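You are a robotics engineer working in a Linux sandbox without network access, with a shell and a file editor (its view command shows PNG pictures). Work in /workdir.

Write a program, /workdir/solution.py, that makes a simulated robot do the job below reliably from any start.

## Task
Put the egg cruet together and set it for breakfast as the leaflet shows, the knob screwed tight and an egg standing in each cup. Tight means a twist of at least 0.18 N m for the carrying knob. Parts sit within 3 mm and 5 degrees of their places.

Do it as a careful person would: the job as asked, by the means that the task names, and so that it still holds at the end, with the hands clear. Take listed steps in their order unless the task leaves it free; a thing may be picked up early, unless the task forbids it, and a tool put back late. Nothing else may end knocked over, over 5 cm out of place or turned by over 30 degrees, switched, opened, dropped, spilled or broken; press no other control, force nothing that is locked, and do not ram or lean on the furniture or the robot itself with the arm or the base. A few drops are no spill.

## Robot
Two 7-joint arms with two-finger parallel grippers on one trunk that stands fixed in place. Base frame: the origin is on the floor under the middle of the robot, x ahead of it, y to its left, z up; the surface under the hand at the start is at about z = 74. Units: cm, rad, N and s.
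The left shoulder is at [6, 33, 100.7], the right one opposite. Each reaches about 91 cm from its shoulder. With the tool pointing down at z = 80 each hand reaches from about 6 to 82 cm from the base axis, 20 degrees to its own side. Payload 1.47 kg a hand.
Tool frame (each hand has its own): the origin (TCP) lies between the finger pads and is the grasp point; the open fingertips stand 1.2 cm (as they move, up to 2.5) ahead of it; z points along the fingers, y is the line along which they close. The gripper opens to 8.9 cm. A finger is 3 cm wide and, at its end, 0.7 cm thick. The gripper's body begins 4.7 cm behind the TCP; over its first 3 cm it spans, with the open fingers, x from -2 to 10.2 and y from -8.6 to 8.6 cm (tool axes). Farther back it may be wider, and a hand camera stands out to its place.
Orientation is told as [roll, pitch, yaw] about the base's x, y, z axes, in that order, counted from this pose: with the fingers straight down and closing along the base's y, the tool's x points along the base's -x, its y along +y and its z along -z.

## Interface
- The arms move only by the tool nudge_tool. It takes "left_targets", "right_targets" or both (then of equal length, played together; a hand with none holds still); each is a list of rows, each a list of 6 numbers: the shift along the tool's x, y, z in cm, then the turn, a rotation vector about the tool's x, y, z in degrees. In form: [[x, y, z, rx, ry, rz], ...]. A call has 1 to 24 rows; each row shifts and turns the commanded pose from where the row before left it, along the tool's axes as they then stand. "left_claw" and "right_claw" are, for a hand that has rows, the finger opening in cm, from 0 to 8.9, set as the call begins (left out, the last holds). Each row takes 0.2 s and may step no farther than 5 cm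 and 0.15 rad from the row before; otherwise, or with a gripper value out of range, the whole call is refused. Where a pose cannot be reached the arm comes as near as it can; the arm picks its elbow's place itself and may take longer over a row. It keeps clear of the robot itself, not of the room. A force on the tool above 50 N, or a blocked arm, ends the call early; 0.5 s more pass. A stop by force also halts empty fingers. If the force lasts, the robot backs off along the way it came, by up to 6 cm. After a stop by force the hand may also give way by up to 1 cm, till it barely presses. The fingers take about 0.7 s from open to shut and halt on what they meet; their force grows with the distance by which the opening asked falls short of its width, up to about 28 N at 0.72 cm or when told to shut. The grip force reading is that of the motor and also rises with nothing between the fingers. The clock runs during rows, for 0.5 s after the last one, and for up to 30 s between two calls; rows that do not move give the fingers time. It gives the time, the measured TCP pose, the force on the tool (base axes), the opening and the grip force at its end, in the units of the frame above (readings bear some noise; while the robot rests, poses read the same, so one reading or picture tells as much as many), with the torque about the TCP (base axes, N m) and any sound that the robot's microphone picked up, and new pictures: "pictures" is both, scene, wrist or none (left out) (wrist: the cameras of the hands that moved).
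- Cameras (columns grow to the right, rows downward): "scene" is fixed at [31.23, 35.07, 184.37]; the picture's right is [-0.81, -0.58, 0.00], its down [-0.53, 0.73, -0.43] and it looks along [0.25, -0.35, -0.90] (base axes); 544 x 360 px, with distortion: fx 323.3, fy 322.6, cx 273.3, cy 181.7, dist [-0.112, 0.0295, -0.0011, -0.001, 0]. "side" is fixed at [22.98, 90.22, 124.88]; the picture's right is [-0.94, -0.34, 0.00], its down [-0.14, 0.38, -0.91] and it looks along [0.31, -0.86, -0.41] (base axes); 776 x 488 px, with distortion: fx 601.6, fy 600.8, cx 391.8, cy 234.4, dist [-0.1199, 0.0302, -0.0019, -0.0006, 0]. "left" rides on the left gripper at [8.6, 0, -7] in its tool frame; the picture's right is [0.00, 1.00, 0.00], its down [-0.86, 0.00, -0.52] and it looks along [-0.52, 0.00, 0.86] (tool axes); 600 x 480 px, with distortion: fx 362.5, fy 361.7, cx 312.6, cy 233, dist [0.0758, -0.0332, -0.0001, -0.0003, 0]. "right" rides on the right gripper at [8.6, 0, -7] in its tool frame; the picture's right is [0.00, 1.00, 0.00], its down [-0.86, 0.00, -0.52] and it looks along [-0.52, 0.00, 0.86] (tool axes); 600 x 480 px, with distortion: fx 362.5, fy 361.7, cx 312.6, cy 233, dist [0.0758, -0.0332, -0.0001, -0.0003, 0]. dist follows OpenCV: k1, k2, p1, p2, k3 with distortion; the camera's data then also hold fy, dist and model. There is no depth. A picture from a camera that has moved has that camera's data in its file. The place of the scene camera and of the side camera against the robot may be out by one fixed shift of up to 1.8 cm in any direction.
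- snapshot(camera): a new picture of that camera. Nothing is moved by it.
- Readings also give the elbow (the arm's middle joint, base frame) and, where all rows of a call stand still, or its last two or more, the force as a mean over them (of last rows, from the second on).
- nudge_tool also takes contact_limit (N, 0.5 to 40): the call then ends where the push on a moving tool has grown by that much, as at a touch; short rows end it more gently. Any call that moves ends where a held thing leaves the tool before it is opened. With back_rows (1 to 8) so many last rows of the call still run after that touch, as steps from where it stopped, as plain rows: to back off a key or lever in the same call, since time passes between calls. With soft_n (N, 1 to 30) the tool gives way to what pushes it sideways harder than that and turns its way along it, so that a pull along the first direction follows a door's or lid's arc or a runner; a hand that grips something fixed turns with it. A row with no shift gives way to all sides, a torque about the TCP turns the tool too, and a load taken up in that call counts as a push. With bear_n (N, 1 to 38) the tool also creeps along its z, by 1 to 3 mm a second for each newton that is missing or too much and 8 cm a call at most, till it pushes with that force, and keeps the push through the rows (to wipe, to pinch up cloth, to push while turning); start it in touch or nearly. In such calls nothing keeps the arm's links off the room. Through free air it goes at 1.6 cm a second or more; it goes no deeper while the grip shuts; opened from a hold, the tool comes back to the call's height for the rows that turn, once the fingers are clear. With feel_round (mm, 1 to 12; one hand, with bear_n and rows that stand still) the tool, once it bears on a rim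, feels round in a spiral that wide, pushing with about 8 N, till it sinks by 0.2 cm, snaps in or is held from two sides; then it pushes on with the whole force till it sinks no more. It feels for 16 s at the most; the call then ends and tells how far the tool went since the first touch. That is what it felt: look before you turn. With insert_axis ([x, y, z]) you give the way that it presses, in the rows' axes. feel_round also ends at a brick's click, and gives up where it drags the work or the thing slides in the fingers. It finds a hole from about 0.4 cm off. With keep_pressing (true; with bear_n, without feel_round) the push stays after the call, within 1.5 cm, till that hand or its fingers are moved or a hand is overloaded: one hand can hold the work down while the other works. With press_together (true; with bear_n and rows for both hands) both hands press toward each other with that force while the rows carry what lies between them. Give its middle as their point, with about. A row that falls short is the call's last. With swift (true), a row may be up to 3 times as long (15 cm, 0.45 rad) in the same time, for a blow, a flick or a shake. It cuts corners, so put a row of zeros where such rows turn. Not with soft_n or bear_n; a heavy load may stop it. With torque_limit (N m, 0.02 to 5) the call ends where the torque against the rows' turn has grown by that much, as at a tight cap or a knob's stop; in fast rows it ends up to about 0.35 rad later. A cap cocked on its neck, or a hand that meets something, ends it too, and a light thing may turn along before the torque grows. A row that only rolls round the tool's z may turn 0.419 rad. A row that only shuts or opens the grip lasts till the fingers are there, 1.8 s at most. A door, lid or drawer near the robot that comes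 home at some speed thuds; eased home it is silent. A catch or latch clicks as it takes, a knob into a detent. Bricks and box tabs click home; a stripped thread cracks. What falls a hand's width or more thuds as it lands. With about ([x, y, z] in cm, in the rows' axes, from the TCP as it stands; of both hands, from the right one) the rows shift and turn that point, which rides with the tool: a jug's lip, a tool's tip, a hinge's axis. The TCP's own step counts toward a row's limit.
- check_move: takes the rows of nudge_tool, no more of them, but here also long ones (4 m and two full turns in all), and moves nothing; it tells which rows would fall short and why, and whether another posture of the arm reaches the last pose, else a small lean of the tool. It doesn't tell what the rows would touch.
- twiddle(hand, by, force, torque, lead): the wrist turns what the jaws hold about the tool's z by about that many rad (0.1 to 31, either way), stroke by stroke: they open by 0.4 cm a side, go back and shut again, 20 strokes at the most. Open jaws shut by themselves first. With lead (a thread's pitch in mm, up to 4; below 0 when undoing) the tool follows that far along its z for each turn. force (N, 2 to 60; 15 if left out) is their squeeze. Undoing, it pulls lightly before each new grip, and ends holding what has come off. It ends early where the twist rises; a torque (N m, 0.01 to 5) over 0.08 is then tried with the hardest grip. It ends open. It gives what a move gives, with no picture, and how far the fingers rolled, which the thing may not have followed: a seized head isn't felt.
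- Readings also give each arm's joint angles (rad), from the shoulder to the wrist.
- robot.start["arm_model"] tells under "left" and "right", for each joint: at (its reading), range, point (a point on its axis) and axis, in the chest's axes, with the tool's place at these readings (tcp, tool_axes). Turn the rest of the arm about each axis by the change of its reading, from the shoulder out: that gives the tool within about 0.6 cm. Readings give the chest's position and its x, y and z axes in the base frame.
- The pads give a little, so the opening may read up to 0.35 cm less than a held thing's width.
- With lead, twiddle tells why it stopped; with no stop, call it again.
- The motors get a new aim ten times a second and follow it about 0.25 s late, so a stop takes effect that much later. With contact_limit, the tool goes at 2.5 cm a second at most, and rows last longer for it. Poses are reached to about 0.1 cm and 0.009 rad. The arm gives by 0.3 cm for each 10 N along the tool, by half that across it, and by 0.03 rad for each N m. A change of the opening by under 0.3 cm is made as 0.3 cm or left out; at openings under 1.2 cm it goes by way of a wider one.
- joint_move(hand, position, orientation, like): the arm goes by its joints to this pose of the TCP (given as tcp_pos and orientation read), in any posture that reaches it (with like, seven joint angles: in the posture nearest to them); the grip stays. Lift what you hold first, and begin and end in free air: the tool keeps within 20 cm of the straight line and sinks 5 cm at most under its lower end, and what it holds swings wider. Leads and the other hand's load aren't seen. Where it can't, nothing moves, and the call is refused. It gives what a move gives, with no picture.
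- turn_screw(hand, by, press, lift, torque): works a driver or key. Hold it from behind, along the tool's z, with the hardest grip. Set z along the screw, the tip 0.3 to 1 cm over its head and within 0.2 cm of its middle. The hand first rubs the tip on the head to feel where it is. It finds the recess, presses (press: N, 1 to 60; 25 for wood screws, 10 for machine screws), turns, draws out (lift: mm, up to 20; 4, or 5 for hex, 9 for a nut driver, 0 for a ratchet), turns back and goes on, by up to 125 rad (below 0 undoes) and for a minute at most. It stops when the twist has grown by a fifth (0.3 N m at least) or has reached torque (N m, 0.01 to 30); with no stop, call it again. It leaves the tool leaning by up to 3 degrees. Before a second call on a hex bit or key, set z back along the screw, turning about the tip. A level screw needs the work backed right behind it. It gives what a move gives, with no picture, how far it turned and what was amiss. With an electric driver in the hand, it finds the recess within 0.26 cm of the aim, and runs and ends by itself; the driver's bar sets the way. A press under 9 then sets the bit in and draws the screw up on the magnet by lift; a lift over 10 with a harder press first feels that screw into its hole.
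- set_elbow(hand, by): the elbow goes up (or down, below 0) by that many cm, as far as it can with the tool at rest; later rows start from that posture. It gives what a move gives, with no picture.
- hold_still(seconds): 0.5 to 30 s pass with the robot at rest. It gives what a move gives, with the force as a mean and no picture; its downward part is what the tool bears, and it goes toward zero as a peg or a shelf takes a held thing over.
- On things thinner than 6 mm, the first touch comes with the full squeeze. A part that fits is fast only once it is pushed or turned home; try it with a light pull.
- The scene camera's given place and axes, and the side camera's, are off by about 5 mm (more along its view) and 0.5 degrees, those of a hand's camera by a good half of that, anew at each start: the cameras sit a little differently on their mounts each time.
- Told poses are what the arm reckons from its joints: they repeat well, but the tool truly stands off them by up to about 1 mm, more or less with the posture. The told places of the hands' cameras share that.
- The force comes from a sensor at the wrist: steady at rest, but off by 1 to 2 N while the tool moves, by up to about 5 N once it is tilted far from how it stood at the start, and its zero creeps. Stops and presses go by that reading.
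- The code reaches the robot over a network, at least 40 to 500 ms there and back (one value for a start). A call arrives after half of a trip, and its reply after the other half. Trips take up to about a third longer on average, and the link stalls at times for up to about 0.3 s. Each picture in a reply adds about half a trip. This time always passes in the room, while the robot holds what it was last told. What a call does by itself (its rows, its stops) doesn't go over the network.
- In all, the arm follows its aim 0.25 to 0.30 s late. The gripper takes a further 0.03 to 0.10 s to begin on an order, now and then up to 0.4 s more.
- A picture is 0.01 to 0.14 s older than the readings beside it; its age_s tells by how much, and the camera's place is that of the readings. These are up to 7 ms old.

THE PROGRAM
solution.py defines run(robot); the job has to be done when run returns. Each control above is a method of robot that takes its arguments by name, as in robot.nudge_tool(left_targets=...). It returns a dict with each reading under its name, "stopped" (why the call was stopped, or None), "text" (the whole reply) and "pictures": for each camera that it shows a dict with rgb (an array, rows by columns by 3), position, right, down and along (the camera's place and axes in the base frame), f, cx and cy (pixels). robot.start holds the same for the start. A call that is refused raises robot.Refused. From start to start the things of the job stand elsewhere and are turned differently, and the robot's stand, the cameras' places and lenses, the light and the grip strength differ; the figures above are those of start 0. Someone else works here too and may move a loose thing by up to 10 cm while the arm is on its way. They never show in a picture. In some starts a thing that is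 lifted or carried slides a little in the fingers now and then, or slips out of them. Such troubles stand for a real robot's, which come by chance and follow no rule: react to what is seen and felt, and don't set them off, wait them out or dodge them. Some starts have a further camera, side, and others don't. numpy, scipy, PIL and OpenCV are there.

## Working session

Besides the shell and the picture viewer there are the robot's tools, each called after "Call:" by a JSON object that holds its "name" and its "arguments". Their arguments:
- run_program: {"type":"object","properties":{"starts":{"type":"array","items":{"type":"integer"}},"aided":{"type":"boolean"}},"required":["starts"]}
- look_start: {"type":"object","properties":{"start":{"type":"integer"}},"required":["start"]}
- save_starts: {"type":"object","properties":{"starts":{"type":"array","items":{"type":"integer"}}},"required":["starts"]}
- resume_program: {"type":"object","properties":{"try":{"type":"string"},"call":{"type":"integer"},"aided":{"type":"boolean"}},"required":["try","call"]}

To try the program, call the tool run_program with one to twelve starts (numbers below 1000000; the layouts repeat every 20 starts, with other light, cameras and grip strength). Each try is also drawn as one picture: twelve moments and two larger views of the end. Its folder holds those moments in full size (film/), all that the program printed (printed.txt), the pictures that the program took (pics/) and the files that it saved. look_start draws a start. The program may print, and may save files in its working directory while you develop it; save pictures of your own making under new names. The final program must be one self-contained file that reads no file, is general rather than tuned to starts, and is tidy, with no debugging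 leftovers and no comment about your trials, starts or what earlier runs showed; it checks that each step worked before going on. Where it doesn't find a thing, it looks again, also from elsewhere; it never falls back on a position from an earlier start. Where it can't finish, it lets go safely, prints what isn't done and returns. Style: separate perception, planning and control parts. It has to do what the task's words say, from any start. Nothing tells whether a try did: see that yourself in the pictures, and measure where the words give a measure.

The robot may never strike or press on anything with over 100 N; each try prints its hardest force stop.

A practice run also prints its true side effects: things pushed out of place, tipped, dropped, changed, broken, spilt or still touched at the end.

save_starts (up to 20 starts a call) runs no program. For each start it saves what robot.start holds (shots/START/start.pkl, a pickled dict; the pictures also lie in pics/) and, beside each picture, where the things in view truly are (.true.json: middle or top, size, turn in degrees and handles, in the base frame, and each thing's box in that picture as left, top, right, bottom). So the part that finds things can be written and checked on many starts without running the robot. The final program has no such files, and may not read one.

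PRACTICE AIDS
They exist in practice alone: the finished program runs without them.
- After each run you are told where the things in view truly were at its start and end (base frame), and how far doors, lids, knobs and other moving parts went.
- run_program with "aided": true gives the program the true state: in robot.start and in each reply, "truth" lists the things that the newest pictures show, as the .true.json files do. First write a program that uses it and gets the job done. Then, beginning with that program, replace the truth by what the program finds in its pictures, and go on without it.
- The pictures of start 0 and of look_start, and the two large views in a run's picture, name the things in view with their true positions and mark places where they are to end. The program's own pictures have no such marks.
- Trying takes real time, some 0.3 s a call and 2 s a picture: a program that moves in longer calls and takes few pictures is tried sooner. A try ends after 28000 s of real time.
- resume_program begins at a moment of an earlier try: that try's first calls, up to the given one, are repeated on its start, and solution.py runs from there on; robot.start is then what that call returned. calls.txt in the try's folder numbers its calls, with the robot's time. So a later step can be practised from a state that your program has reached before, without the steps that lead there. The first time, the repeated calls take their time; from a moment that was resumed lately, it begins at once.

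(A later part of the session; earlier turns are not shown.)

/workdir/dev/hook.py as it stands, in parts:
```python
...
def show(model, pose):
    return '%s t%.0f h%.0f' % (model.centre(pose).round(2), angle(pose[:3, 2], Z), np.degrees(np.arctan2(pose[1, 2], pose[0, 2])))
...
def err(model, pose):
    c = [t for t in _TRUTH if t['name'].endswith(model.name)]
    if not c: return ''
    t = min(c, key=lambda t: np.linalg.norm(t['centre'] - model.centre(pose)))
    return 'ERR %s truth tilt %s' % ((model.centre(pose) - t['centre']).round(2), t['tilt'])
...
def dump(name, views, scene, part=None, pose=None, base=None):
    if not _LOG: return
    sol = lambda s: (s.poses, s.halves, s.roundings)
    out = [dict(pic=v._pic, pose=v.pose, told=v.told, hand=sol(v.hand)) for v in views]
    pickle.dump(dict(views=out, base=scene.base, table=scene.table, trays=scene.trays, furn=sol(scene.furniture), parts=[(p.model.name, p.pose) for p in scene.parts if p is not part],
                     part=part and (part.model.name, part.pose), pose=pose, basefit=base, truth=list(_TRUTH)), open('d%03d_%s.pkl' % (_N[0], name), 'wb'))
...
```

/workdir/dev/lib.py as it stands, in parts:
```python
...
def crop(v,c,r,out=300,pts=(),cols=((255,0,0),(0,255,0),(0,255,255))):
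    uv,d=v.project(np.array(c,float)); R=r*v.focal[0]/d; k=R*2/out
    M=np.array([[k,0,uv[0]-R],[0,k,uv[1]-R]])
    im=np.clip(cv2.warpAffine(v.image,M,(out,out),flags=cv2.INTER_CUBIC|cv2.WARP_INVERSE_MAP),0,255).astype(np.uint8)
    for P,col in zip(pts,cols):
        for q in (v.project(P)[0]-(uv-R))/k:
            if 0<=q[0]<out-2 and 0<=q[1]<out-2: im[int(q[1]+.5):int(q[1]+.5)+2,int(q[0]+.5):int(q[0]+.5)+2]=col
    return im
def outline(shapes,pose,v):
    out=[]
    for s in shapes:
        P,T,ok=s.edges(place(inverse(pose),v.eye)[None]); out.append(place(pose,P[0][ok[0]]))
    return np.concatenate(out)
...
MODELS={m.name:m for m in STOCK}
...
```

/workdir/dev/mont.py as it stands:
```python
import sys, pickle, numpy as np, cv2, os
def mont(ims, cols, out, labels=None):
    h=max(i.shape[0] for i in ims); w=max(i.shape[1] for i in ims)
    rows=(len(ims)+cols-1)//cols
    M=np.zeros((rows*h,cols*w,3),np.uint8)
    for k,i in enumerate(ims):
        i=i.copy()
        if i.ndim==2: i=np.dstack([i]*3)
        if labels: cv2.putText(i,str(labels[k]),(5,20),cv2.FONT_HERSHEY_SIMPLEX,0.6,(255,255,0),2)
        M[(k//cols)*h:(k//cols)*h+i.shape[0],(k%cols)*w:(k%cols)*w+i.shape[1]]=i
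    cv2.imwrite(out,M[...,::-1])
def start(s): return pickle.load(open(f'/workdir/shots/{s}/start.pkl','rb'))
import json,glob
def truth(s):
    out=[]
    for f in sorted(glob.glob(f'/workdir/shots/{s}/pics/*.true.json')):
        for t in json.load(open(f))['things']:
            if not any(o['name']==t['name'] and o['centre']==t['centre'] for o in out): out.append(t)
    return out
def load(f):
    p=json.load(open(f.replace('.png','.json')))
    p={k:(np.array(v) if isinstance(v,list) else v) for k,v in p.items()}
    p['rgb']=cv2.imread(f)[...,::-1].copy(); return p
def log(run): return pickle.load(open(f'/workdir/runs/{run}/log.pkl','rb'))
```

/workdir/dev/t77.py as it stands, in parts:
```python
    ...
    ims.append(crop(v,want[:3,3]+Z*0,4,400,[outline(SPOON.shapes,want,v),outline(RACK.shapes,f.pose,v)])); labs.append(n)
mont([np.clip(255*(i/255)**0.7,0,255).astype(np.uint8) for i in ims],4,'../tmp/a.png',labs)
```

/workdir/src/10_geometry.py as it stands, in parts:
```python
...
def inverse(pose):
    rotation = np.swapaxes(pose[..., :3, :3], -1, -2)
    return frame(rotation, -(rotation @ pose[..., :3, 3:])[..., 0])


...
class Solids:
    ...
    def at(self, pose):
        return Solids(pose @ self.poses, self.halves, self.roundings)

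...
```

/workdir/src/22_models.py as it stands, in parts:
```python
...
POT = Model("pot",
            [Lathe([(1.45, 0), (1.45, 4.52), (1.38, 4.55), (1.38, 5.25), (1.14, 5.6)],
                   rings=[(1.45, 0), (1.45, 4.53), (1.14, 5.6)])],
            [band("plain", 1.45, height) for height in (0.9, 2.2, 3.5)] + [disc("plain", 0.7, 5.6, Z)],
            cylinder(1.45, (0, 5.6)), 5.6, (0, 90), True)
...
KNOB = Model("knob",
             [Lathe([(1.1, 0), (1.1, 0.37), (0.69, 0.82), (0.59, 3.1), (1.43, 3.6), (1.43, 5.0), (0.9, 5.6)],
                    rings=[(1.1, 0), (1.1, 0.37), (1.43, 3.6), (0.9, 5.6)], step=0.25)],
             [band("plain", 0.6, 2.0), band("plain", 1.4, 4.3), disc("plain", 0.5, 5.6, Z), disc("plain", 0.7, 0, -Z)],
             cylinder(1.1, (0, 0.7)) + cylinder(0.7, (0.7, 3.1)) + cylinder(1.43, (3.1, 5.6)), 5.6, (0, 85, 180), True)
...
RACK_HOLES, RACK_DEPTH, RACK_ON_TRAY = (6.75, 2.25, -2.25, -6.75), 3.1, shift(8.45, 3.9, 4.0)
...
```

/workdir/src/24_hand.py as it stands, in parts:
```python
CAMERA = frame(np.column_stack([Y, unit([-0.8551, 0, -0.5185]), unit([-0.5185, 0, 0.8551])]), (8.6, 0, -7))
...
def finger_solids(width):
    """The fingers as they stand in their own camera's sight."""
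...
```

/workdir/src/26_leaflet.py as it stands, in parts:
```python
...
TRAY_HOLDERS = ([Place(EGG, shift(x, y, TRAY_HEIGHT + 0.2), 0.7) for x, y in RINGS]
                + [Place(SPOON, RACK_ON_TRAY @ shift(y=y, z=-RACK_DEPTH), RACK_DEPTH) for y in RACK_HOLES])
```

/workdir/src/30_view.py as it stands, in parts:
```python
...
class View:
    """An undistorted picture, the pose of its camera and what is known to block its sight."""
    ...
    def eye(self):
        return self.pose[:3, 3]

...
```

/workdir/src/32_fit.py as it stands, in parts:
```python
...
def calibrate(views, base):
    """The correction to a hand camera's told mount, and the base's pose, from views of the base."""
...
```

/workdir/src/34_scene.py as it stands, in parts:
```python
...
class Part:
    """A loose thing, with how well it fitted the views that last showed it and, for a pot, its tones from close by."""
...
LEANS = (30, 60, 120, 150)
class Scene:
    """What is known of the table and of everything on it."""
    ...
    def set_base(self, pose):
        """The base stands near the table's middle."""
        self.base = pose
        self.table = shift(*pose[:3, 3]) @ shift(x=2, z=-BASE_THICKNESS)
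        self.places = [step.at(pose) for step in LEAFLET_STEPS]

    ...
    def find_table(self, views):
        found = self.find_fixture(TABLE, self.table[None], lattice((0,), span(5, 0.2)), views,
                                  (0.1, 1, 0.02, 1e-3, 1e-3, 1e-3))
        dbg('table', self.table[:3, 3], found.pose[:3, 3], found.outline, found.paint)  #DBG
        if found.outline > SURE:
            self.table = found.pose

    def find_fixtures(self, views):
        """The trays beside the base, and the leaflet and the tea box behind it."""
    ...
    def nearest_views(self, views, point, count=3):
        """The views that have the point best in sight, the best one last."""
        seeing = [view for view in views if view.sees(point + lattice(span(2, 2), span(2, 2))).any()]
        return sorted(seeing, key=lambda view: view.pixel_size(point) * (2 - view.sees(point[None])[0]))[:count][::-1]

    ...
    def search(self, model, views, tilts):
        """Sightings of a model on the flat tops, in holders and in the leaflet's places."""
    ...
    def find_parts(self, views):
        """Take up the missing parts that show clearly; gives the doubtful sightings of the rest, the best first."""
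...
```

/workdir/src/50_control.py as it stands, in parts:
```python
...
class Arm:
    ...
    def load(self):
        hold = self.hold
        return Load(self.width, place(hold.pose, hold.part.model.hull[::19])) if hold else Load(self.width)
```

```bash
cd /workdir; cat src/30_view.py src/32_fit.py src/50_control.py src/52_arms.py
```

```text
# ======================================================================================
# Perception
# ======================================================================================

DIRECTIONS = 8


def ramp(values, low, high):
    return np.clip((values - low) / (high - low), 0, 1)


class View:
    """An undistorted picture, the pose of its camera and what is known to block its sight."""

    def __init__(self, picture, mount=np.eye(4), offset=np.zeros(3)):
        axes = np.column_stack([picture["right"], picture["down"], picture["along"]])
        self.told = frame(Rotation.from_matrix(axes).as_matrix(), picture["position"] + offset)
        self.pose = self.told @ mount
        self.focal = np.array([picture["f"], picture.get("fy", picture["f"])])
        self.centre = np.array([picture["cx"], picture["cy"]])
        lens = np.array([[self.focal[0], 0, self.centre[0]], [0, self.focal[1], self.centre[1]], [0, 0, 1]])
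        raw = np.asarray(picture["rgb"], np.float32)
        self.size = np.array(raw.shape[1::-1])
        maps = cv2.initUndistortRectifyMap(lens, np.array(picture.get("dist", np.zeros(5))), None, lens,
                                           tuple(self.size), cv2.CV_32FC1)
        self.image = cv2.GaussianBlur(cv2.remap(raw, *maps, cv2.INTER_CUBIC, borderMode=cv2.BORDER_REPLICATE),
                                      (0, 0), 0.8)
        self.valid = np.all([(m > 3) & (m < limit - 4) for m, limit in zip(maps, self.size)], 0)
        self.valid[[0, -1]] = self.valid[:, [0, -1]] = False
        self.hand = NOTHING

    @property
    def eye(self):
        return self.pose[:3, 3]

    def project(self, points):
        """Pixels and depths of world points."""
        local = (points - self.eye) @ self.pose[:3, :3]
        depth = np.maximum(local[..., 2], 1e-3)
        return local[..., :2] / depth[..., None] * self.focal + self.centre, depth

    def pixel_size(self, point):
        return np.linalg.norm(point - self.eye) / self.focal[0]

    def lookup(self, image, pixels):
        columns, rows = np.moveaxis(np.clip(np.rint(pixels), 0, self.size - 1).astype(int), -1, 0)
        return image[rows, columns]

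    def sees(self, points, blockers=NOTHING):
        pixels, depth = self.project(points)
        return (depth > 1) & self.lookup(self.valid, pixels) & ~(self.hand + blockers).block(points, self.eye)

    @cached_property
    def grain(self):
        """Per pixel, the direction across the edge as a doubled-angle phasor as long as the contrast."""
        dx, dy = (cv2.Sobel(self.image, cv2.CV_32F, *order, scale=1 / 8) for order in ((1, 0), (0, 1)))
        real, imaginary = (cv2.blur(cv2.transform(part, np.full((1, 3), 1 / 3, np.float32)), (3, 3))
                           for part in (dx * dx - dy * dy, 2 * dx * dy))
        return ((real + 1j * imaginary) / np.maximum(np.hypot(real, imaginary), 1e-6) ** 0.5).astype(np.complex64)

    @cached_property
    def cues(self):
        """Maps, from 0 to 255, of edges in each direction and of each paint."""
        contrast, bearing = np.abs(self.grain) ** 2, np.angle(self.grain)
        strength = contrast / (contrast + 10)
        edges = [strength * ramp(np.cos(bearing - np.float32(2 * np.pi * k / DIRECTIONS)), 0.45, 0.9)
                 for k in range(DIRECTIONS)]
        edges = [cv2.blur(cv2.dilate(edge, np.ones((3, 3))), (3, 3)) for edge in edges]
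        return (255 * np.array(edges + self.paints()) * self.valid).astype(np.uint8)

    @cached_property
    def white(self):
        """The colour that pale grey things have in this picture, most of which is some shade of grey."""
        sample = np.maximum(self.image[::6, ::6].reshape(-1, 3), 0) + 1
        tints = unit(sample) / np.median(unit(sample), axis=0)
        neutral = sample[tints.max(1) < 1.4 * tints.min(1)]
        return np.median(neutral[neutral.sum(1) >= np.percentile(neutral.sum(1), 70)], axis=0)

    def paints(self):
        red, green, blue = np.moveaxis((self.image + 4) / (self.white + 4), 2, 0)
        warmth, redness, light = np.log(red / blue), np.log(red / green), (red + green + blue) / 3
        plain = 1 - ramp(np.abs(warmth), 0.3, 0.5)
        maps = {"tan": ramp(warmth, 0.35, 0.6) * ramp(redness, 0.12, 0.22),
                "brown": ramp(warmth, 0.3, 0.55) * ramp(redness, 0.25, 0.4),
                "yellow": ramp(np.log(green / blue), 0.4, 0.7) * (1 - ramp(redness, 0.25, 0.35)),
                "blue": ramp(-warmth, 0.3, 0.6),
                "white": plain * ramp(light, 0.25, 0.5),
                "dark": plain * (1 - ramp(light, 0.5, 0.7)),
                "plain": plain}
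        return [maps[name] for name in PAINTS]

    def hints(self, points, paints):
        """Whether there are edges among the points, in several directions, and one of the paints."""
        columns, rows = np.rint(self.project(points)[0]).clip(0, self.size - 1).astype(int).T
        cues = self.cues[:, rows, columns] > 128
        return cues[:DIRECTIONS].any(1).sum() > 3 and cues[DIRECTIONS + paints].any()

    def find_edges(self, pixels, normals, reach):
        """For each pixel, the offset along its normal to the likeliest edge, and how surely it is one."""
        offsets = np.arange(-reach - 1, reach + 1.01, 0.5)
        line = pixels[:, None] + offsets[:, None] * normals[:, None]
        aside = normals[:, None, ::-1] * [1.5, -1.5]
        profile = sum(cv2.remap(self.image, (line + k * aside).astype(np.float32), None, cv2.INTER_LINEAR,
                                borderMode=cv2.BORDER_REPLICATE) for k in (-1, 0, 1)) / 3
        contrast = np.linalg.norm(profile[:, 2:] - profile[:, :-2], axis=2) / np.sqrt(3)
        before, middle, after = contrast[:, :-2], contrast[:, 1:-1], contrast[:, 2:]
        offsets = offsets[2:-2]
        merit = np.sqrt(middle) * np.exp(-0.7 * (offsets / reach) ** 2) * (middle >= before) * (middle > after)
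        rows, best = np.arange(len(pixels)), merit.argmax(1)
        before, middle, after = before[rows, best], middle[rows, best], after[rows, best]
        between = np.clip(0.25 * (before - after) / np.minimum(before - 2 * middle + after, -1e-6), -0.5, 0.5)
        found = offsets[best] + between
        grain = self.lookup(self.grain, pixels + found[:, None] * normals)
        agreement = np.cos(np.angle(grain) - 2 * np.arctan2(normals[:, 1], normals[:, 0]))
        return found, middle ** 2 / (middle ** 2 + 6) * ramp(agreement, 0.3, 0.85) * (merit.max(1) > 0)


@dataclass
class Trace:
    """A model's visible edge points in one view, set against the edges of the picture."""
    points: np.ndarray
    normals: np.ndarray
    gradients: np.ndarray
    offsets: np.ndarray
    lengths: np.ndarray
    sureness: np.ndarray
    in_sight: float

    def jacobian(self, pivot):
        """How the offsets answer to a shift and to a turn about the pivot."""
        return np.hstack([self.gradients, np.cross(self.points - pivot, self.gradients)])


def trace(model, pose, view, blockers, reach, drift=(0, 0)):
    points, tangents, shows = (part[0] for part in model.edges(place(inverse(pose), view.eye)[None]))
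    points, tangents = place(pose, points[shows]), tangents[shows] @ pose[:3, :3].T
    clear = view.sees(points, blockers)
    if clear.sum() < 8:
        return None
    points, tangents = points[clear], tangents[clear]
    pixels, depth = view.project(points)
    along = view.project(points + 0.01 * tangents)[0] - pixels
    normals = unit(along[:, ::-1] * [1, -1])
    gradients = np.column_stack([normals * view.focal, -((pixels - view.centre) * normals).sum(1)])
    offsets, sureness = view.find_edges(pixels + drift, normals, reach)
    lengths = np.minimum(np.linalg.norm(along, axis=1) * depth / (0.01 * view.focal[0]), 1)
    return Trace(points, normals, gradients / depth[:, None] @ view.pose[:3, :3].T,
                 offsets, lengths, sureness, clear.mean())


def robust_step(jacobian, offsets, weights, prior, excess, reach):
    """Least squares that gives up on stray edges; prior is an information matrix, excess the way from its mean."""
    step = np.zeros(jacobian.shape[1])
    for scale in np.geomspace(reach, max(0.3 * reach, 0.9), 5):
        trust = 0.5 * weights / (1 + ((offsets - jacobian @ step) / scale) ** 2) ** 2
        step = np.linalg.solve(jacobian.T @ (jacobian * trust[:, None]) + prior,
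                               jacobian.T @ (trust * offsets) - prior @ excess)
    return step


@dataclass
class Fit:
    """A pose with the share of its outline that lies on edges and of its paint that is right.

    Sight counts the views that had it in sight, each by the share of the outline it could see.
    """
    pose: np.ndarray
    outline: float = 0.0
    paint: float = 0.0
    sight: float = 0.0

    @property
    def quality(self):
        return self.outline * (0.3 + 0.7 * self.paint) * min(1.0, 0.5 + self.sight)


FREE = (1.0, 1.0, 1.0, 0.3, 0.3, 0.3)
LEVEL = (1.0, 1.0, 0.05, 0.002, 0.002, 0.1)
SQUARE = (1.0, 1.0, 0.01, 0.002, 0.002, 0.1)
NUDGED = (0.15, 0.15, 0.005, 5e-4, 5e-4, 3e-3)
SLIDING = (0.3, 0.3, 0.005, 5e-4, 5e-4, 0.03)
SHIFTED = (0.3, 0.3, 0.15, 5e-4, 5e-4, 0.01)


def fit(model, pose, views, blockers=NOTHING, spread=FREE, axes=np.eye(3), reaches=(6, 4, 3, 2)):
    """Pull a pose onto the edges in the views; spread says how far it may go, along and about the axes.

    Each view but the last may be a pixel or so off, so the result agrees best with the last one.
    """
    slack = np.repeat([1.2] * (len(views) - 1) + [0.3], 2)
    prior = np.diag(np.concatenate([np.zeros(6), slack ** -2]))
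    basis = np.kron(np.eye(2), axes)
    prior[:6, :6] = basis @ np.diag(np.array(spread) ** -2.0) @ basis.T
    excess = np.zeros(len(prior))
    for reach in reaches:
        pivot = model.centre(pose)
        traces = {k: t for k, view in enumerate(views)
                  if (t := trace(model, pose, view, blockers, reach, excess[6 + 2 * k:8 + 2 * k]))}
        if not traces:
            return Fit(pose)
        jacobian = np.vstack([np.hstack([t.jacobian(pivot), np.kron(np.eye(len(views))[k], t.normals)])
                              for k, t in traces.items()])
        offsets, lengths, sureness = (np.concatenate([getattr(t, name) for t in traces.values()])
                                      for name in ("offsets", "lengths", "sureness"))
        step = robust_step(jacobian, offsets, lengths * sureness, prior, excess, reach)
        excess += step
        pose = moved(pose, step[:6], pivot)
    on_edge = sureness * np.exp(-0.5 * ((offsets - jacobian @ step) / 1.1) ** 2)
    return Fit(pose, np.average(on_edge, weights=lengths), paint_agreement(model, pose, views, blockers),
               sum(t.in_sight for t in traces.values()))


def paint_agreement(model, pose, views, blockers):
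    values = []
    for view in views:
        spots, paints, facing = model.paint(place(inverse(pose), view.eye)[None])
        spots = place(pose, spots)
        shows = facing[0] & view.sees(spots, blockers)
        columns, rows = np.rint(view.project(spots[shows])[0]).clip(0, view.size - 1).astype(int).T
        values += list(view.cues[DIRECTIONS + paints[shows], rows, columns] / 255)
    return np.mean(values) if values else 0.5


def tones(pose, views, blockers):
    """How light the spots on a pot's body are against the pale things round it."""
    values = []
    for view in views:
        spots, _, facing = POT.paint(place(inverse(pose), view.eye)[None])
        spots = place(pose, spots[facing[0] & (spots[:, 2] < 4)])
        pixels = view.project(spots[view.sees(spots, blockers)])[0]
        values += list((view.lookup(view.image, pixels) / view.white).mean(1))
    return values


def spread_picks(weights, count):
    """For each row of weights, so many indices spread evenly over its weight."""
    sums = np.cumsum(weights + 1e-9, axis=1)
    marks = (np.arange(count) + 0.5) / count * sums[:, -1:]
    return (sums[:, None] < marks[..., None]).sum(2)


def match(model, poses, shifts, view, edge_count=48, paint_count=12):
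    """How much the view looks like the model at each pose (rows) moved by each shift (columns)."""
    eyes = place(inverse(poses), view.eye - shifts.mean(0))
    points, tangents, shows = model.edges(eyes)
    lengths = np.linalg.norm(np.cross(tangents, unit(eyes[:, None] - points)), axis=2)
    picks = spread_picks(shows * lengths, edge_count)[..., None]
    points, tangents = np.take_along_axis(points, picks, 1), np.take_along_axis(tangents, picks, 1)
    central = shift(*shifts.mean(0)) @ poses
    along = view.project(place(central, points + 0.01 * tangents))[0] - view.project(place(central, points))[0]
    directions = np.rint(np.arctan2(-along[..., 0], along[..., 1]) * DIRECTIONS / np.pi).astype(int) % DIRECTIONS
    spots, paints, facing = model.paint(eyes)
    picks = spread_picks(facing, paint_count)
    channels = np.concatenate([directions, DIRECTIONS + paints[picks]], 1).astype(np.int32)
    lens = view.pose[:3, :3] @ np.array([[view.focal[0], 0, 0], [0, view.focal[1], 0], [*(view.centre + 0.5), 1]])
    rays = ((place(poses, np.concatenate([points, spots[picks]], 1)) - view.eye) @ lens).astype(np.float32)
    steps = (shifts @ lens).astype(np.float32)
    depth = np.maximum(rays[..., 2:] + steps[:, 2], 1)
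    columns, rows = (((rays[..., k:k + 1] + steps[:, k]) / depth).clip(0, int(view.size[k]) - 1).astype(np.int32)
                     for k in (0, 1))
    values = view.cues.ravel().take((channels[..., None] * int(view.size[1]) + rows) * int(view.size[0]) + columns)
    return values[:, :edge_count].mean(1) / 255 * (0.3 + 0.7 * values[:, edge_count:].mean(1) / 255)


def best_matches(model, poses, shifts, views, count, apart=1.0):
    """The best scores over all views with their poses; each differs from the better ones in place or direction."""
    centres = model.centre(poses).mean(0) + shifts
    total, weight = np.zeros((len(poses), len(shifts))), np.full(len(shifts), 0.15)
    for view in views:
        sees = view.sees(centres) if model.height else np.ones(len(shifts), bool)
        if sees.any():
            total[:, sees] += match(model, poses, shifts[sees], view)
            weight += sees
    scores, found = total / weight, []
    for _ in range(count):
        row, column = np.unravel_index(scores.argmax(), scores.shape)
        if scores[row, column] <= 0:
            break
        found.append((scores[row, column], shift(*shifts[column]) @ poses[row]))
        alike = angle(poses[:, :3, 2], poses[row, :3, 2]) < 40
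        scores[np.ix_(alike, np.linalg.norm(shifts - shifts[column], axis=1) <= apart)] = 0
    return found


def calibrate(views, base):
    """The correction to a hand camera's told mount, and the base's pose, from views of the base."""
    spread = np.concatenate([[1, 1, 0.07, 0.002, 0.002, 0.1], [0.4] * 3, [0.007] * 3, [0.8] * 2 * len(views)])
    excess, mount = np.zeros(len(spread)), np.eye(4)
    sights = [fit(BASE, pose, [view], POST.at(pose), LEVEL[:2] + (0.5,) + LEVEL[3:]) for view in views
              for _, pose in best_matches(BASE, base[None], lattice(span(1.6, 0.1), span(1.6, 0.1)), [view], 1)]
    targets = []
    for view, sight in zip(views, sights):
        found = trace(BASE, sight.pose, view, POST.at(sight.pose), 2) if sight.quality > 0.35 else None
        if found:
            pixels = view.project(found.points)[0] + found.offsets[:, None] * found.normals
            targets.append((view, place(inverse(sight.pose), found.points), pixels, found))
    for reach in (30, 8, 3, 2) if targets else ():
        rows, offsets = [], []
        for k, (view, local, pixels, found) in enumerate(targets):
            view.pose = view.told @ mount
            camera = -found.jacobian(view.eye) @ np.kron(np.eye(2), view.pose[:3, :3])
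            rows.append(np.hstack([found.jacobian(base[:3, 3]), camera, np.kron(np.eye(len(views))[k], found.normals)]))
            miss = pixels - view.project(place(base, local))[0] - excess[12 + 2 * k:14 + 2 * k]
            offsets.append((miss * found.normals).sum(1))
        weights = np.concatenate([found.sureness * found.lengths for *_, found in targets])
        step = robust_step(np.vstack(rows), np.concatenate(offsets), weights, np.diag(spread ** -2), excess, reach)
        excess += step
        base, mount = moved(base, step[:6], base[:3, 3]), mount @ moved(np.eye(4), step[6:12], np.zeros(3))
    return mount, base, len(targets)


# ======================================================================================
# Control
# ======================================================================================


class Trouble(Exception):
    """A step went wrong; looking again and starting it afresh may help."""


class Refusal(Trouble):
    """The robot didn't take a call, and nothing has moved."""


class Bump(Trouble):
    """An arm was stopped on a way that was thought to be free."""


class Slip(Trouble):
    """A part has left the fingers at the pose that it now has."""

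    def __init__(self, part):
        super().__init__(f"the {part.model.name} slipped out of the fingers")
        self.part = part


class Arm:
    """One arm with its hand and camera. Poses are in the frame that its camera's data are told in."""

    def __init__(self, robot, hand):
        self.robot, self.hand = robot, hand
        self.body = Kinematics(robot.start, hand)
        self.mount, self.offset, self.bias = np.eye(4), np.zeros(3), np.zeros(3)
        self.hold = None
        self.take(robot.start)

    def take(self, reply):
        readings = {key.removeprefix(self.hand + "_"): value for key, value in reply.items()}
        axes = Rotation.from_euler("xyz", readings["orientation"]).as_matrix()
        self.pose = frame(axes, readings["tcp_pos"] + self.bias + self.offset) @ FINGERS_DOWN
        self.joints = np.array(readings["joint angles"])
        self.width = readings["gripper_width"]
        self.force, self.torque = np.array(readings["force"]), np.array(readings["ft_torque"])
        self.stopped = reply.get("stopped")
        return reply

    def call(self, control, **arguments):
        try:
            reply = self.take(getattr(self.robot, control)(**arguments))
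        except self.robot.Refused as refusal:
            raise Refusal(f"{control} was refused: {refusal}") from refusal
        if self.hold and (self.width < self.hold.width / 2 or "left the tool" in (self.stopped or "")):
            dbg('SLIP', self.hold.width, self.width, self.pose[:3, 3])  #DBG
            hold, self.hold = self.hold, None
            hold.part.pose = self.pose @ hold.pose
            raise Slip(hold.part)
        return reply

    def nudge(self, rows, claw=None, **options):
        if claw is not None:
            options[self.hand + "_claw"] = float(np.clip(claw, 0, FULL_OPENING))
        return self.call("nudge_tool", **{self.hand + "_targets": np.asarray(rows, float).tolist()}, **options)

    def rows(self, start, target, pace):
        way, rotation = (target - start)[:3, 3], start[:3, :3].T @ rotation_between(start, target)
        count = int(max(1, np.ceil(np.linalg.norm(way) / pace), np.ceil(np.linalg.norm(rotation) / 0.1)))
        axes = start[:3, :3] @ Rotation.from_rotvec(np.outer(np.arange(count) / count, rotation)).as_matrix()
        return np.hstack([way @ axes, np.tile(np.degrees(rotation), (count, 1))]) / count

    def glide(self, *legs, **options):
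        """Move the tool straight along (target, cm per row) legs; tells whether it got there unstopped."""
        starts = [self.pose] + [target for target, _ in legs]
        rows = np.concatenate([self.rows(start, *leg) for start, leg in zip(starts, legs)])
        for first in range(0, len(rows), 24):
            self.nudge(rows[first:first + 24], **options)
            if self.stopped:
                return False
        return True

    def swing(self, joints, target=None):
        """Go by the joints to a posture, or else by nudges along the same way; the target is the exact end pose."""
        target = self.body.tool(joints[None])[0] if target is None else target
        orientation = Rotation.from_matrix((target @ FINGERS_DOWN)[:3, :3]).as_euler("xyz")
        try:
            self.call("joint_move", hand=self.hand, position=(target[:3, 3] - self.bias - self.offset).tolist(),
                      orientation=orientation.tolist(), like=joints.tolist())
        except Refusal:
            poses = list(self.body.tool(between(self.joints, joints, 0.08))[:-1]) + [target]
            self.glide(*[(pose, 3.0) for pose in poses], contact_limit=10)
            dbg('nudged instead', (self.pose - target)[:3, 3], self.joints - joints)  #DBG
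        if self.stopped:
            raise Bump(f"the {self.hand} arm was stopped: {self.stopped}")
        if np.linalg.norm((self.pose - target)[:3, 3]) > 2:
            raise Trouble(f"the {self.hand} arm didn't get where it should")

    def pass_through(self, postures):
        """Go from posture to posture as long as the arm takes them; tells whether it did to the end."""
        for posture in postures:
            self.swing(posture)
            if np.abs(self.joints - posture).max() > 0.6:
                dbg('other posture', self.joints, posture)  #DBG
                return False
        return True

    def set_opening(self, width):
        self.nudge(np.zeros((1, 6)), width)

    def view_of(self, picture):
        view = View(picture, self.mount, self.offset)
        tool = view.told @ inverse(CAMERA)
        self.bias += (tool - self.pose)[:3, 3]
        self.pose = tool
        view.hand = finger_solids(self.width).at(tool)
        return view

    def look(self, opening=None):
        return self.view_of(self.nudge(np.zeros((1, 6)), opening, pictures="wrist")["pictures"][self.hand])

    @property
    def load(self):
        hold = self.hold
        return Load(self.width, place(hold.pose, hold.part.model.hull[::19])) if hold else Load(self.width)


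class Arms:
    """Both arms, of which one is at work while the other keeps out of its way."""

    def __init__(self, left, right, scene):
        self.left, self.right, self.scene = left, right, scene
        left.body.other, right.body.other = right.body, left.body
        self.busy = right

    def __iter__(self):
        return iter((self.left, self.right))

    def in_turn(self):
        """Both arms, the one at work first."""
        return sorted(self, key=lambda arm: arm is not self.busy)

    def travel(self, arm, target, joints=None, room=-np.inf):
        """Go through free air to a pose, in a posture like the given one, if the arm has that much room there."""
        scene, other = self.scene, self.right if arm is self.left else self.left
        if self.busy is other:
            self.park(other)
        self.busy = arm
        (joints,), (reached,) = arm.body.solve(target[None], joints, scene.wall if joints is None else None)
        if not reached:
            raise Trouble("a pose is out of reach")
        solids = scene.flats() + scene.obstacles(arm.hold and arm.hold.part) + arm_solids(other.body, other.joints)
        for _ in range(3):
            route = Route(arm.body, arm.joints, joints, arm.load, solids)
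            postures = route.find(scene.level, scene.wall) if route.end_gaps[:, 1].min() > room else None
            if postures is None:
                dbg('no route', arm.hand, arm.joints, joints, target[:3, 3])  #DBG
                break
            if arm.pass_through(postures[:-1]):
                arm.swing(joints, target)
                return
        raise Trouble("there is no clear way")

    def try_travel(self, arm, target, joints):
        """Travel to a pose if there is a way and room to spare there; tells whether the arm went."""
        try:
            self.travel(arm, target, joints, room=1.0)
        except (Bump, Slip):
            raise
        except Trouble:
            dbg('tour', sys.exc_info()[1])  #DBG
            return False
        return True

    def park(self, arm):
        self.travel(arm, rest_pose(arm.body, self.scene))
        self.busy = None

    def draw_up(self, arm):
        """Lift an empty hand out from among the things, whose places may have changed."""
        rise = self.scene.level + 18 - arm.pose[2, 3]
        inward = unit((arm.body.shoulder - arm.pose[:3, 3]) * [1, 1, 0])
        options = frame(origin=rise * Z + np.outer((0, 1.5, 3, 5), inward)) @ arm.pose
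        if rise > 0:
            arm.glide((options[arm.body.solve(options, arm.joints)[1].argmax()], 1.0), contact_limit=12)

    def tour(self, arm, stops):
        """Pictures from those of the stops, each a pose with its posture or None, that the arm can get to."""
        views = []
        for pose, joints in stops:
            if self.try_travel(arm, pose, joints):
                if arm.width < FULL_OPENING - 0.3:
                    arm.set_opening(FULL_OPENING)
                views.append(arm.look())
        return views
```

```bash
cd /workdir/dev; ls ../runs/032_start123/pics/*.png | xargs -n1 basename | sed 's/.png//; s/_left/l/; s/_right/r/' | sort -n | head -150 | tr '\n' ' '; cat > t79.py <<'E'
from lib import *
import os,sys
RUN=sys.argv[1]; S=int(RUN.split('start')[1]); _TRUTH[:]=truth(S%20)
names=sorted((os.path.basename(f)[:-4] for f in glob.glob(f'../runs/{RUN}/pics/*.png') if 'scene' not in f and 'side' not in f),key=lambda n:int(n.split('_')[0]))
def V(n,mount=np.eye(4),off=np.zeros(3),w=8.9):
    v=View(load(f'../runs/{RUN}/pics/{n}.png'),mount,off); v.hand=finger_solids(w).at(v.told@inverse(CAMERA)); v.name=n; return v
first=[n for n in names if int(n.split('_')[0])==0]; rest=[n for n in names if n not in first]
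sc=Scene([V(n) for n in first]); print(sc.base_seen, sc.base[:3,3])
ref={}; views=[]; k=0
for hand in ('left','right'):
    mine=[]
    while rest[k].endswith(hand) and len(mine)<12: mine.append(rest[k]); k+=1
    print(mine)
    vs=[V(n) for n in mine[:-6]]
    mount,base,used=calibrate(vs,sc.base)
    if hand=='left': sc.set_base(base)
    off=(sc.base-base)[:3,3]; ref[hand]=(mount,off); print(hand,used,off)
    views+=[V(n,mount,off) for n in [mine[1],mine[-7]]+mine[-6:]]
sc.find_table(views); sc.find_fixtures(views)
dbg=lambda *a: print(*a)
doubt=sc.find_parts(views)
for p in sc.parts: print(p.model.name,show(p.model,p.pose),'%.2f'%p.quality,err(p.model,p.pose))
for p in doubt: print('doubt',p.model.name,show(p.model,p.pose),'%.2f'%p.quality,err(p.model,p.pose))
pickle.dump(dict(ref=ref,base=sc.base,table=sc.table,trays=sc.trays,furn=sc.furniture,parts=[(p.model.name,p.pose,p.quality) for p in sc.parts],names=[v.name for v in views]),open(f'../tmp/{RUN}.pkl','wb'))
E
time python t79.py 032_start123
```

```text
000_scene 000_side 000l 000r 011l 015l 019l 022l 025l 031l 035l 037l 040l 043l 045l 047l 054r 058r 061r 065r 068r 074r 079r 081r 084r 086r 089r 091r 095r 102r 107l 111l 114l 124l 129l 131l 136l 142l 146l 151l 159l 162l 167l 170l 175l 183l 186l 188l 192l 197l 199l 201l 204l 206l 208l 211l 217l 222l 227l 230r 232r 234r 236r 238r 241r 245r 250r 256r 260r 262r 267r 270r 275r 280r 282r 284r 286r 288r 290r 295r 300r 305r 310r 313l 315l 317l 319l 321l 323l 326l 332l 337l 341l 345l 349l 353l 355l 357l 359l 362l 364l 367l 372l 377l 382l 385r 387r 389r 391r 393r 395r 399r 405r 410r 414r 417r 423r 427r 429r 431r 433r 435r 437r 441r 447r 452r 456r 459l 461l 463l 466l 468l 470l 473l 478l 483l 487l 491l 495l 499l 501l 503l 505l 507l 509l 512l 518l 523l 527l 530r Traceback (most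 recent call last):
  File "/workdir/dev/t79.py", line 3, in <module>
    RUN=sys.argv[1]; S=int(RUN.split('start')[1]); _TRUTH[:]=truth(S%20)
                                                   ^^^^^^
NameError: name '_TRUTH' is not defined

real	0m0.493s
user	0m0.581s
sys	0m0.044s
```

```bash
cd /workdir/dev; sed -i 's/^import os,sys/import os,sys,lib/; s/_TRUTH\[:\]/lib._TRUTH[:]/; s/^dbg=lambda/lib.dbg=lambda/' t79.py; sed -n 1,24p hook.py; time python t79.py 032_start123
```

```text
# ---- development hook (never in the final file) ----
import os, pickle, time, sys
np.set_printoptions(suppress=True, linewidth=200, precision=2)
_LOG = None; _TRUTH = []; _CLOCK = [0]; _N = [0]; _PICS = [0]
def dbg(*a):
    s = ' '.join('%.2f' % x if isinstance(x, (float, np.floating)) else str(x) for x in a)
    if _LOG: print('[%d %.0f %.0f]' % (_N[0], _CLOCK[0], time.process_time()), s, file=_LOG, flush=True)
    elif VERBOSE: print(s)
VERBOSE = True
def show(model, pose):
    return '%s t%.0f h%.0f' % (model.centre(pose).round(2), angle(pose[:3, 2], Z), np.degrees(np.arctan2(pose[1, 2], pose[0, 2])))
_NAMES = {'column': 'wooden column', 'cup': 'egg cup', 'egg': 'boiled egg', 'spoon': 'egg spoon'}
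def err(model, pose):
    c = [t for t in _TRUTH if t['name'].endswith(model.name)]
    if not c: return ''
    t = min(c, key=lambda t: np.linalg.norm(t['centre'] - model.centre(pose)))
    return 'ERR %s truth tilt %s' % ((model.centre(pose) - t['centre']).round(2), t['tilt'])
_D = [0]
def dump(name, views, scene, part=None, pose=None, base=None):
    if not _LOG: return
    sol = lambda s: (s.poses, s.halves, s.roundings)
    out = [dict(pic=v._pic, pose=v.pose, told=v.told, hand=sol(v.hand)) for v in views]
    pickle.dump(dict(views=out, base=scene.base, table=scene.table, trays=scene.trays, furn=sol(scene.furniture), parts=[(p.model.name, p.pose) for p in scene.parts if p is not part],
                     part=part and (part.model.name, part.pose), pose=pose, basefit=base, truth=list(_TRUTH)), open('d%03d_%s.pkl' % (_N[0], name), 'wb'))
True [63.898  2.716 75.7  ]
['011_left', '015_left', '019_left', '022_left', '025_left', '031_left', '035_left', '037_left', '040_left', '043_left', '045_left', '047_left']
left 6 [0. 0. 0.]
['054_right', '058_right', '061_right', '065_right', '068_right', '074_right', '079_right', '081_right', '084_right', '086_right', '089_right', '091_right']
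right 6 [-0.14   0.052  0.003]
table [65.244  2.582 74.017] [64.983  2.649 74.049] 0.87 1.00
teabox [28.61  41.978] -2.16 0.75 1.00
found spoon bar [78.33 43.96 74.55] t0 h76 q 0.87 ERR [-0.17  0.06  0.05] truth tilt 0
found spoon [ 73.76 -28.89  80.56] t1 h-169 q 0.74 ERR [-0.14  0.11 -0.14] truth tilt 0
found spoon [ 73.77 -24.37  80.54] t1 h-143 q 0.70 ERR [-0.13  0.13 -0.16] truth tilt 0
found spoon [ 73.7  -19.88  80.61] t1 h-127 q 0.68 ERR [-0.2   0.12 -0.09] truth tilt 0
found spoon [ 73.71 -15.4   80.43] t0 h-172 q 0.68 ERR [-0.19  0.1  -0.27] truth tilt 0
found egg [ 60.43 -33.03  77.86] t0 h158 q 0.96 ERR [-0.17  0.07  0.16] truth tilt 0
found egg [ 47.9  -18.55  76.24] t84 h-167 q 0.91 ERR [-0.2   0.05  0.04] truth tilt 83
found egg [ 53.01 -39.2   77.6 ] t0 h10 q 0.90 ERR [-0.19  0.1  -0.1 ] truth tilt 0
found egg [ 49.23 -29.79  76.92] t2 h51 q 0.87 ERR [-0.17  0.11  0.12] truth tilt 0
found cup [73.4  32.91 77.13] t0 h-140 q 0.79 ERR [-0.2   0.01  0.03] truth tilt 0
found cup [62.71 21.83 77.13] t0 h-81 q 0.69 ERR [-0.19  0.03  0.03] truth tilt 0
found cup [63.05 45.42 77.13] t0 h-60 q 0.67 ERR [-0.15  0.02  0.03] truth tilt 0
found cup [75.32 15.09 76.09] t80 h-90 q 0.60 ERR [-0.18 -0.01  0.09] truth tilt 79
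found column [46.36 25.12 76.5 ] t0 h77 q 0.71 ERR [-0.14  0.12  0.1 ] truth tilt 0
found pot [ 77.4  -29.52  77.53] t0 h-37 q 0.74 ERR [-0.1   0.08 -0.17] truth tilt 0
found knob [ 68.75 -23.67  77.55] t179 h174 q 0.51 
found pot [84.1   7.77 77.94] t149 h59 q 0.53 ERR [15.1  31.47  0.24] truth tilt 0
spoon bar [78.33 43.96 74.55] t0 h76 0.87 ERR [-0.17  0.06  0.05] truth tilt 0
spoon [ 73.76 -28.89  80.56] t1 h-169 0.74 ERR [-0.14  0.11 -0.14] truth tilt 0
spoon [ 73.77 -24.37  80.54] t1 h-143 0.70 ERR [-0.13  0.13 -0.16] truth tilt 0
spoon [ 73.7  -19.88  80.61] t1 h-127 0.68 ERR [-0.2   0.12 -0.09] truth tilt 0
spoon [ 73.71 -15.4   80.43] t0 h-172 0.68 ERR [-0.19  0.1  -0.27] truth tilt 0
egg [ 60.43 -33.03  77.86] t0 h158 0.96 ERR [-0.17  0.07  0.16] truth tilt 0
egg [ 47.9  -18.55  76.24] t84 h-167 0.91 ERR [-0.2   0.05  0.04] truth tilt 83
egg [ 53.01 -39.2   77.6 ] t0 h10 0.90 ERR [-0.19  0.1  -0.1 ] truth tilt 0
egg [ 49.23 -29.79  76.92] t2 h51 0.87 ERR [-0.17  0.11  0.12] truth tilt 0
cup [73.4  32.91 77.13] t0 h-140 0.79 ERR [-0.2   0.01  0.03] truth tilt 0
cup [62.71 21.83 77.13] t0 h-81 0.69 ERR [-0.19  0.03  0.03] truth tilt 0
cup [63.05 45.42 77.13] t0 h-60 0.67 ERR [-0.15  0.02  0.03] truth tilt 0
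cup [75.32 15.09 76.09] t80 h-90 0.60 ERR [-0.18 -0.01  0.09] truth tilt 79
column [46.36 25.12 76.5 ] t0 h77 0.71 ERR [-0.14  0.12  0.1 ] truth tilt 0
pot [ 77.4  -29.52  77.53] t0 h-37 0.74 ERR [-0.1   0.08 -0.17] truth tilt 0
knob [ 68.75 -23.67  77.55] t179 h174 0.51 
pot [84.1   7.77 77.94] t149 h59 0.53 ERR [15.1  31.47  0.24] truth tilt 0
real	0m22.399s
user	0m21.990s
sys	0m0.812s
```

```bash
cd /workdir/dev; cat >> lib.py <<'E'
def replayed(RUN):
    d=pickle.load(open(f'/workdir/tmp/{RUN}.pkl','rb')); _TRUTH[:]=truth(int(RUN.split('start')[1])%20)
    def V(n,w=8.9):
        v=View(load(f'/workdir/runs/{RUN}/pics/{n}.png'),*d['ref'][n.split('_')[1]]); v.hand=finger_solids(w).at(v.told@inverse(CAMERA)); v.name=n; return v
    sc=Scene.__new__(Scene); sc.filled={}; sc.snags=[]; sc.set_base(d['base']); sc.table=d['table']; sc.trays=d['trays']; sc.furniture=d['furn']
    sc.holders=[h.at(sc.trays[-1]) for h in TRAY_HOLDERS]; sc.rack=sc.trays[-1]@RACK_ON_TRAY; sc.parts=[Part(MODELS[n],p,q) for n,p,q in d['parts']]
    return sc,V,[V(n) for n in d['names']]
E
cat > t80.py <<'E'
from lib import *
sc,V,views=replayed('032_start123')
false=sc.parts[-2:]; sc.parts=sc.parts[:-2]
ims=[];labs=[]
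for m in (POT,KNOB):
    for tilts in (m.rests,LEANS):
        ss=sorted(sc.search(m,views,tilts),key=lambda p:-p.quality)[:8]
        print(m.name,tilts,[(show(m,p.pose),round(p.quality,2)) for p in ss])
for c,parts in (((69,-23.7,77.7),[false[0]]),((84.1,7.8,77.9),[false[1]]),((62.5,35,76),[])):
    for v in sc.nearest_views(views,np.array(c),4):
        ims.append(crop(v,c,6,300,[outline(p.model.shapes,p.pose,v) for p in parts])); labs.append(v.name)
mont(ims,4,'../tmp/a.png',labs)
E
python t80.py; grep -n "KNOB\b" ../src/22_models.py; grep -n "^POT" -A8 ../src/22_models.py;  grep -n "^KNOB" -A8 ../src/22_models.py
```

```text
pot (0, 90) [('[ 68.81 -23.62  77.53] t0 h32', np.float64(0.47)), ('[ 68.81 -23.62  77.53] t0 h34', np.float64(0.47)), ('[ 68.83 -23.67  77.53] t0 h22', np.float64(0.47)), ('[ 57.54 -16.63  77.53] t0 h117', np.float64(0.39)), ('[58.22  6.07 78.52] t0 h175', np.float64(0.36)), ('[63.22 11.49 77.72] t0 h-109', np.float64(0.32)), ('[63.19 -6.41 78.52] t0 h-113', np.float64(0.29)), ('[57.98 -1.18 78.52] t0 h-165', np.float64(0.27))]
pot (30, 60, 120, 150) [('[84.1   7.77 77.94] t149 h59', np.float64(0.53)), ('[ 65.61 -25.22  77.74] t154 h152', np.float64(0.42)), ('[84.3   8.07 77.17] t31 h-128', np.float64(0.42)), ('[ 57.23 -24.5   77.75] t154 h-117', np.float64(0.42)), ('[ 64.75 -24.6   77.74] t153 h-61', np.float64(0.4)), ('[ 57.3  -25.33  77.46] t148 h106', np.float64(0.4)), ('[ 65.31 -25.4   76.88] t152 h45', np.float64(0.38)), ('[62.92 -5.97 77.  ] t156 h-58', np.float64(0.38))]
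knob (0, 85, 180) [('[ 68.75 -23.67  77.55] t179 h174', np.float64(0.51)), ('[ 68.78 -23.64  77.55] t179 h158', np.float64(0.51)), ('[57.78 34.05 76.29] t86 h68', np.float64(0.45)), ('[ 57.17 -16.46  77.18] t176 h-29', np.float64(0.43)), ('[ 57.52 -16.81  76.91] t177 h127', np.float64(0.38)), ('[ 68.7  -24.22  77.65] t169 h-104', np.float64(0.38)), ('[ 57.1  -16.87  77.64] t6 h9', np.float64(0.3)), ('[63.1  -6.54 77.96] t175 h39', np.float64(0.29))]
knob (30, 60, 120, 150) [('[ 69.34 -22.59  78.07] t152 h66', np.float64(0.42)), ('[ 69.39 -24.04  77.66] t165 h-35', np.float64(0.42)), ('[ 68.65 -24.7   77.67] t160 h-101', np.float64(0.4)), ('[ 57.32 -16.24  77.38] t152 h-129', np.float64(0.38)), ('[ 57.32 -25.26  77.38] t156 h69', np.float64(0.37)), ('[ 65.35 -25.07  77.31] t154 h141', np.float64(0.35)), ('[ 69.88 -23.69  77.94] t157 h-3', np.float64(0.34)), ('[ 57.39 -24.92  77.16] t158 h-109', np.float64(0.32))]
103:KNOB = Model("knob",
92:POT = Model("pot",
93-            [Lathe([(1.45, 0), (1.45, 4.52), (1.38, 4.55), (1.38, 5.25), (1.14, 5.6)],
94-                   rings=[(1.45, 0), (1.45, 4.53), (1.14, 5.6)])],
95-            [band("plain", 1.45, height) for height in (0.9, 2.2, 3.5)] + [disc("plain", 0.7, 5.6, Z)],
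96-            cylinder(1.45, (0, 5.6)), 5.6, (0, 90), True)
97-COLUMN = Model("column",
98-               [Lathe([(1.2, 0), (1.2, 0.5), (1.08, 1.0), (1.08, 3.9), (1.2, 4.4), (1.2, 4.9)],
99-                      rings=[(1.2, 0), (1.2, 4.9), (0.8, 0), (0.8, 4.9)], step=0.25)],
100-               [band("tan", 1.1, height) for height in (0.6, 1.8, 3.1, 4.3)]
--
139:POT_SEATS = {"salt pot": 9.0, "pepper pot": -9.0}
140-BASE_THICKNESS, POST_HEIGHT, STUD_HEIGHT = 1.7, 5.85, 6.9
141-BASE_SLAB = box((-7.8, 7.8), (-11.5, 11.5), (-BASE_THICKNESS, 0), 4.0)
142-POST = box((-0.5, 0.5), (-0.5, 0.5), (0, POST_HEIGHT)) + cylinder(0.3, (POST_HEIGHT, STUD_HEIGHT))
143-BASE = Model("base",
144-             [Slab(-0.6, 0, holes=[(x, y, 1.75, 1.75, 1.75) for x, y in CUP_SEATS]
145-                   + [(0, y, 1.5, 1.5, 1.5) for y in POT_SEATS.values()], step=0.35),
146-              Slab(-0.6, 0, holes=[(0, y, 0.485, 0.485, 0.485) for y in SPOON_HOLES], step=0.2)],
147-             [patch("white", lattice((-2.5, 2.5), (-7.5, -1.5, 1.5, 7.5)), Z)], BASE_SLAB + POST)
103:KNOB = Model("knob",
104-             [Lathe([(1.1, 0), (1.1, 0.37), (0.69, 0.82), (0.59, 3.1), (1.43, 3.6), (1.43, 5.0), (0.9, 5.6)],
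105-                    rings=[(1.1, 0), (1.1, 0.37), (1.43, 3.6), (0.9, 5.6)], step=0.25)],
106-             [band("plain", 0.6, 2.0), band("plain", 1.4, 4.3), disc("plain", 0.5, 5.6, Z), disc("plain", 0.7, 0, -Z)],
107-             cylinder(1.1, (0, 0.7)) + cylinder(0.7, (0.7, 3.1)) + cylinder(1.43, (3.1, 5.6)), 5.6, (0, 85, 180), True)
108-CUP = Model("cup",
109-            [Lathe([(1.65, 0), (1.71, 0.76), (1.15, 1.22), (1.15, 1.57), (1.89, 2.3), (2.18, 2.9), (2.3, 3.6),
110-                    (2.42, 4.42)],
111-                   rings=[(1.65, 0), (1.71, 0.76), (1.86, 2.31), (2.08, 2.67), (2.28, 3.32), (2.29, 4.46)])],
```

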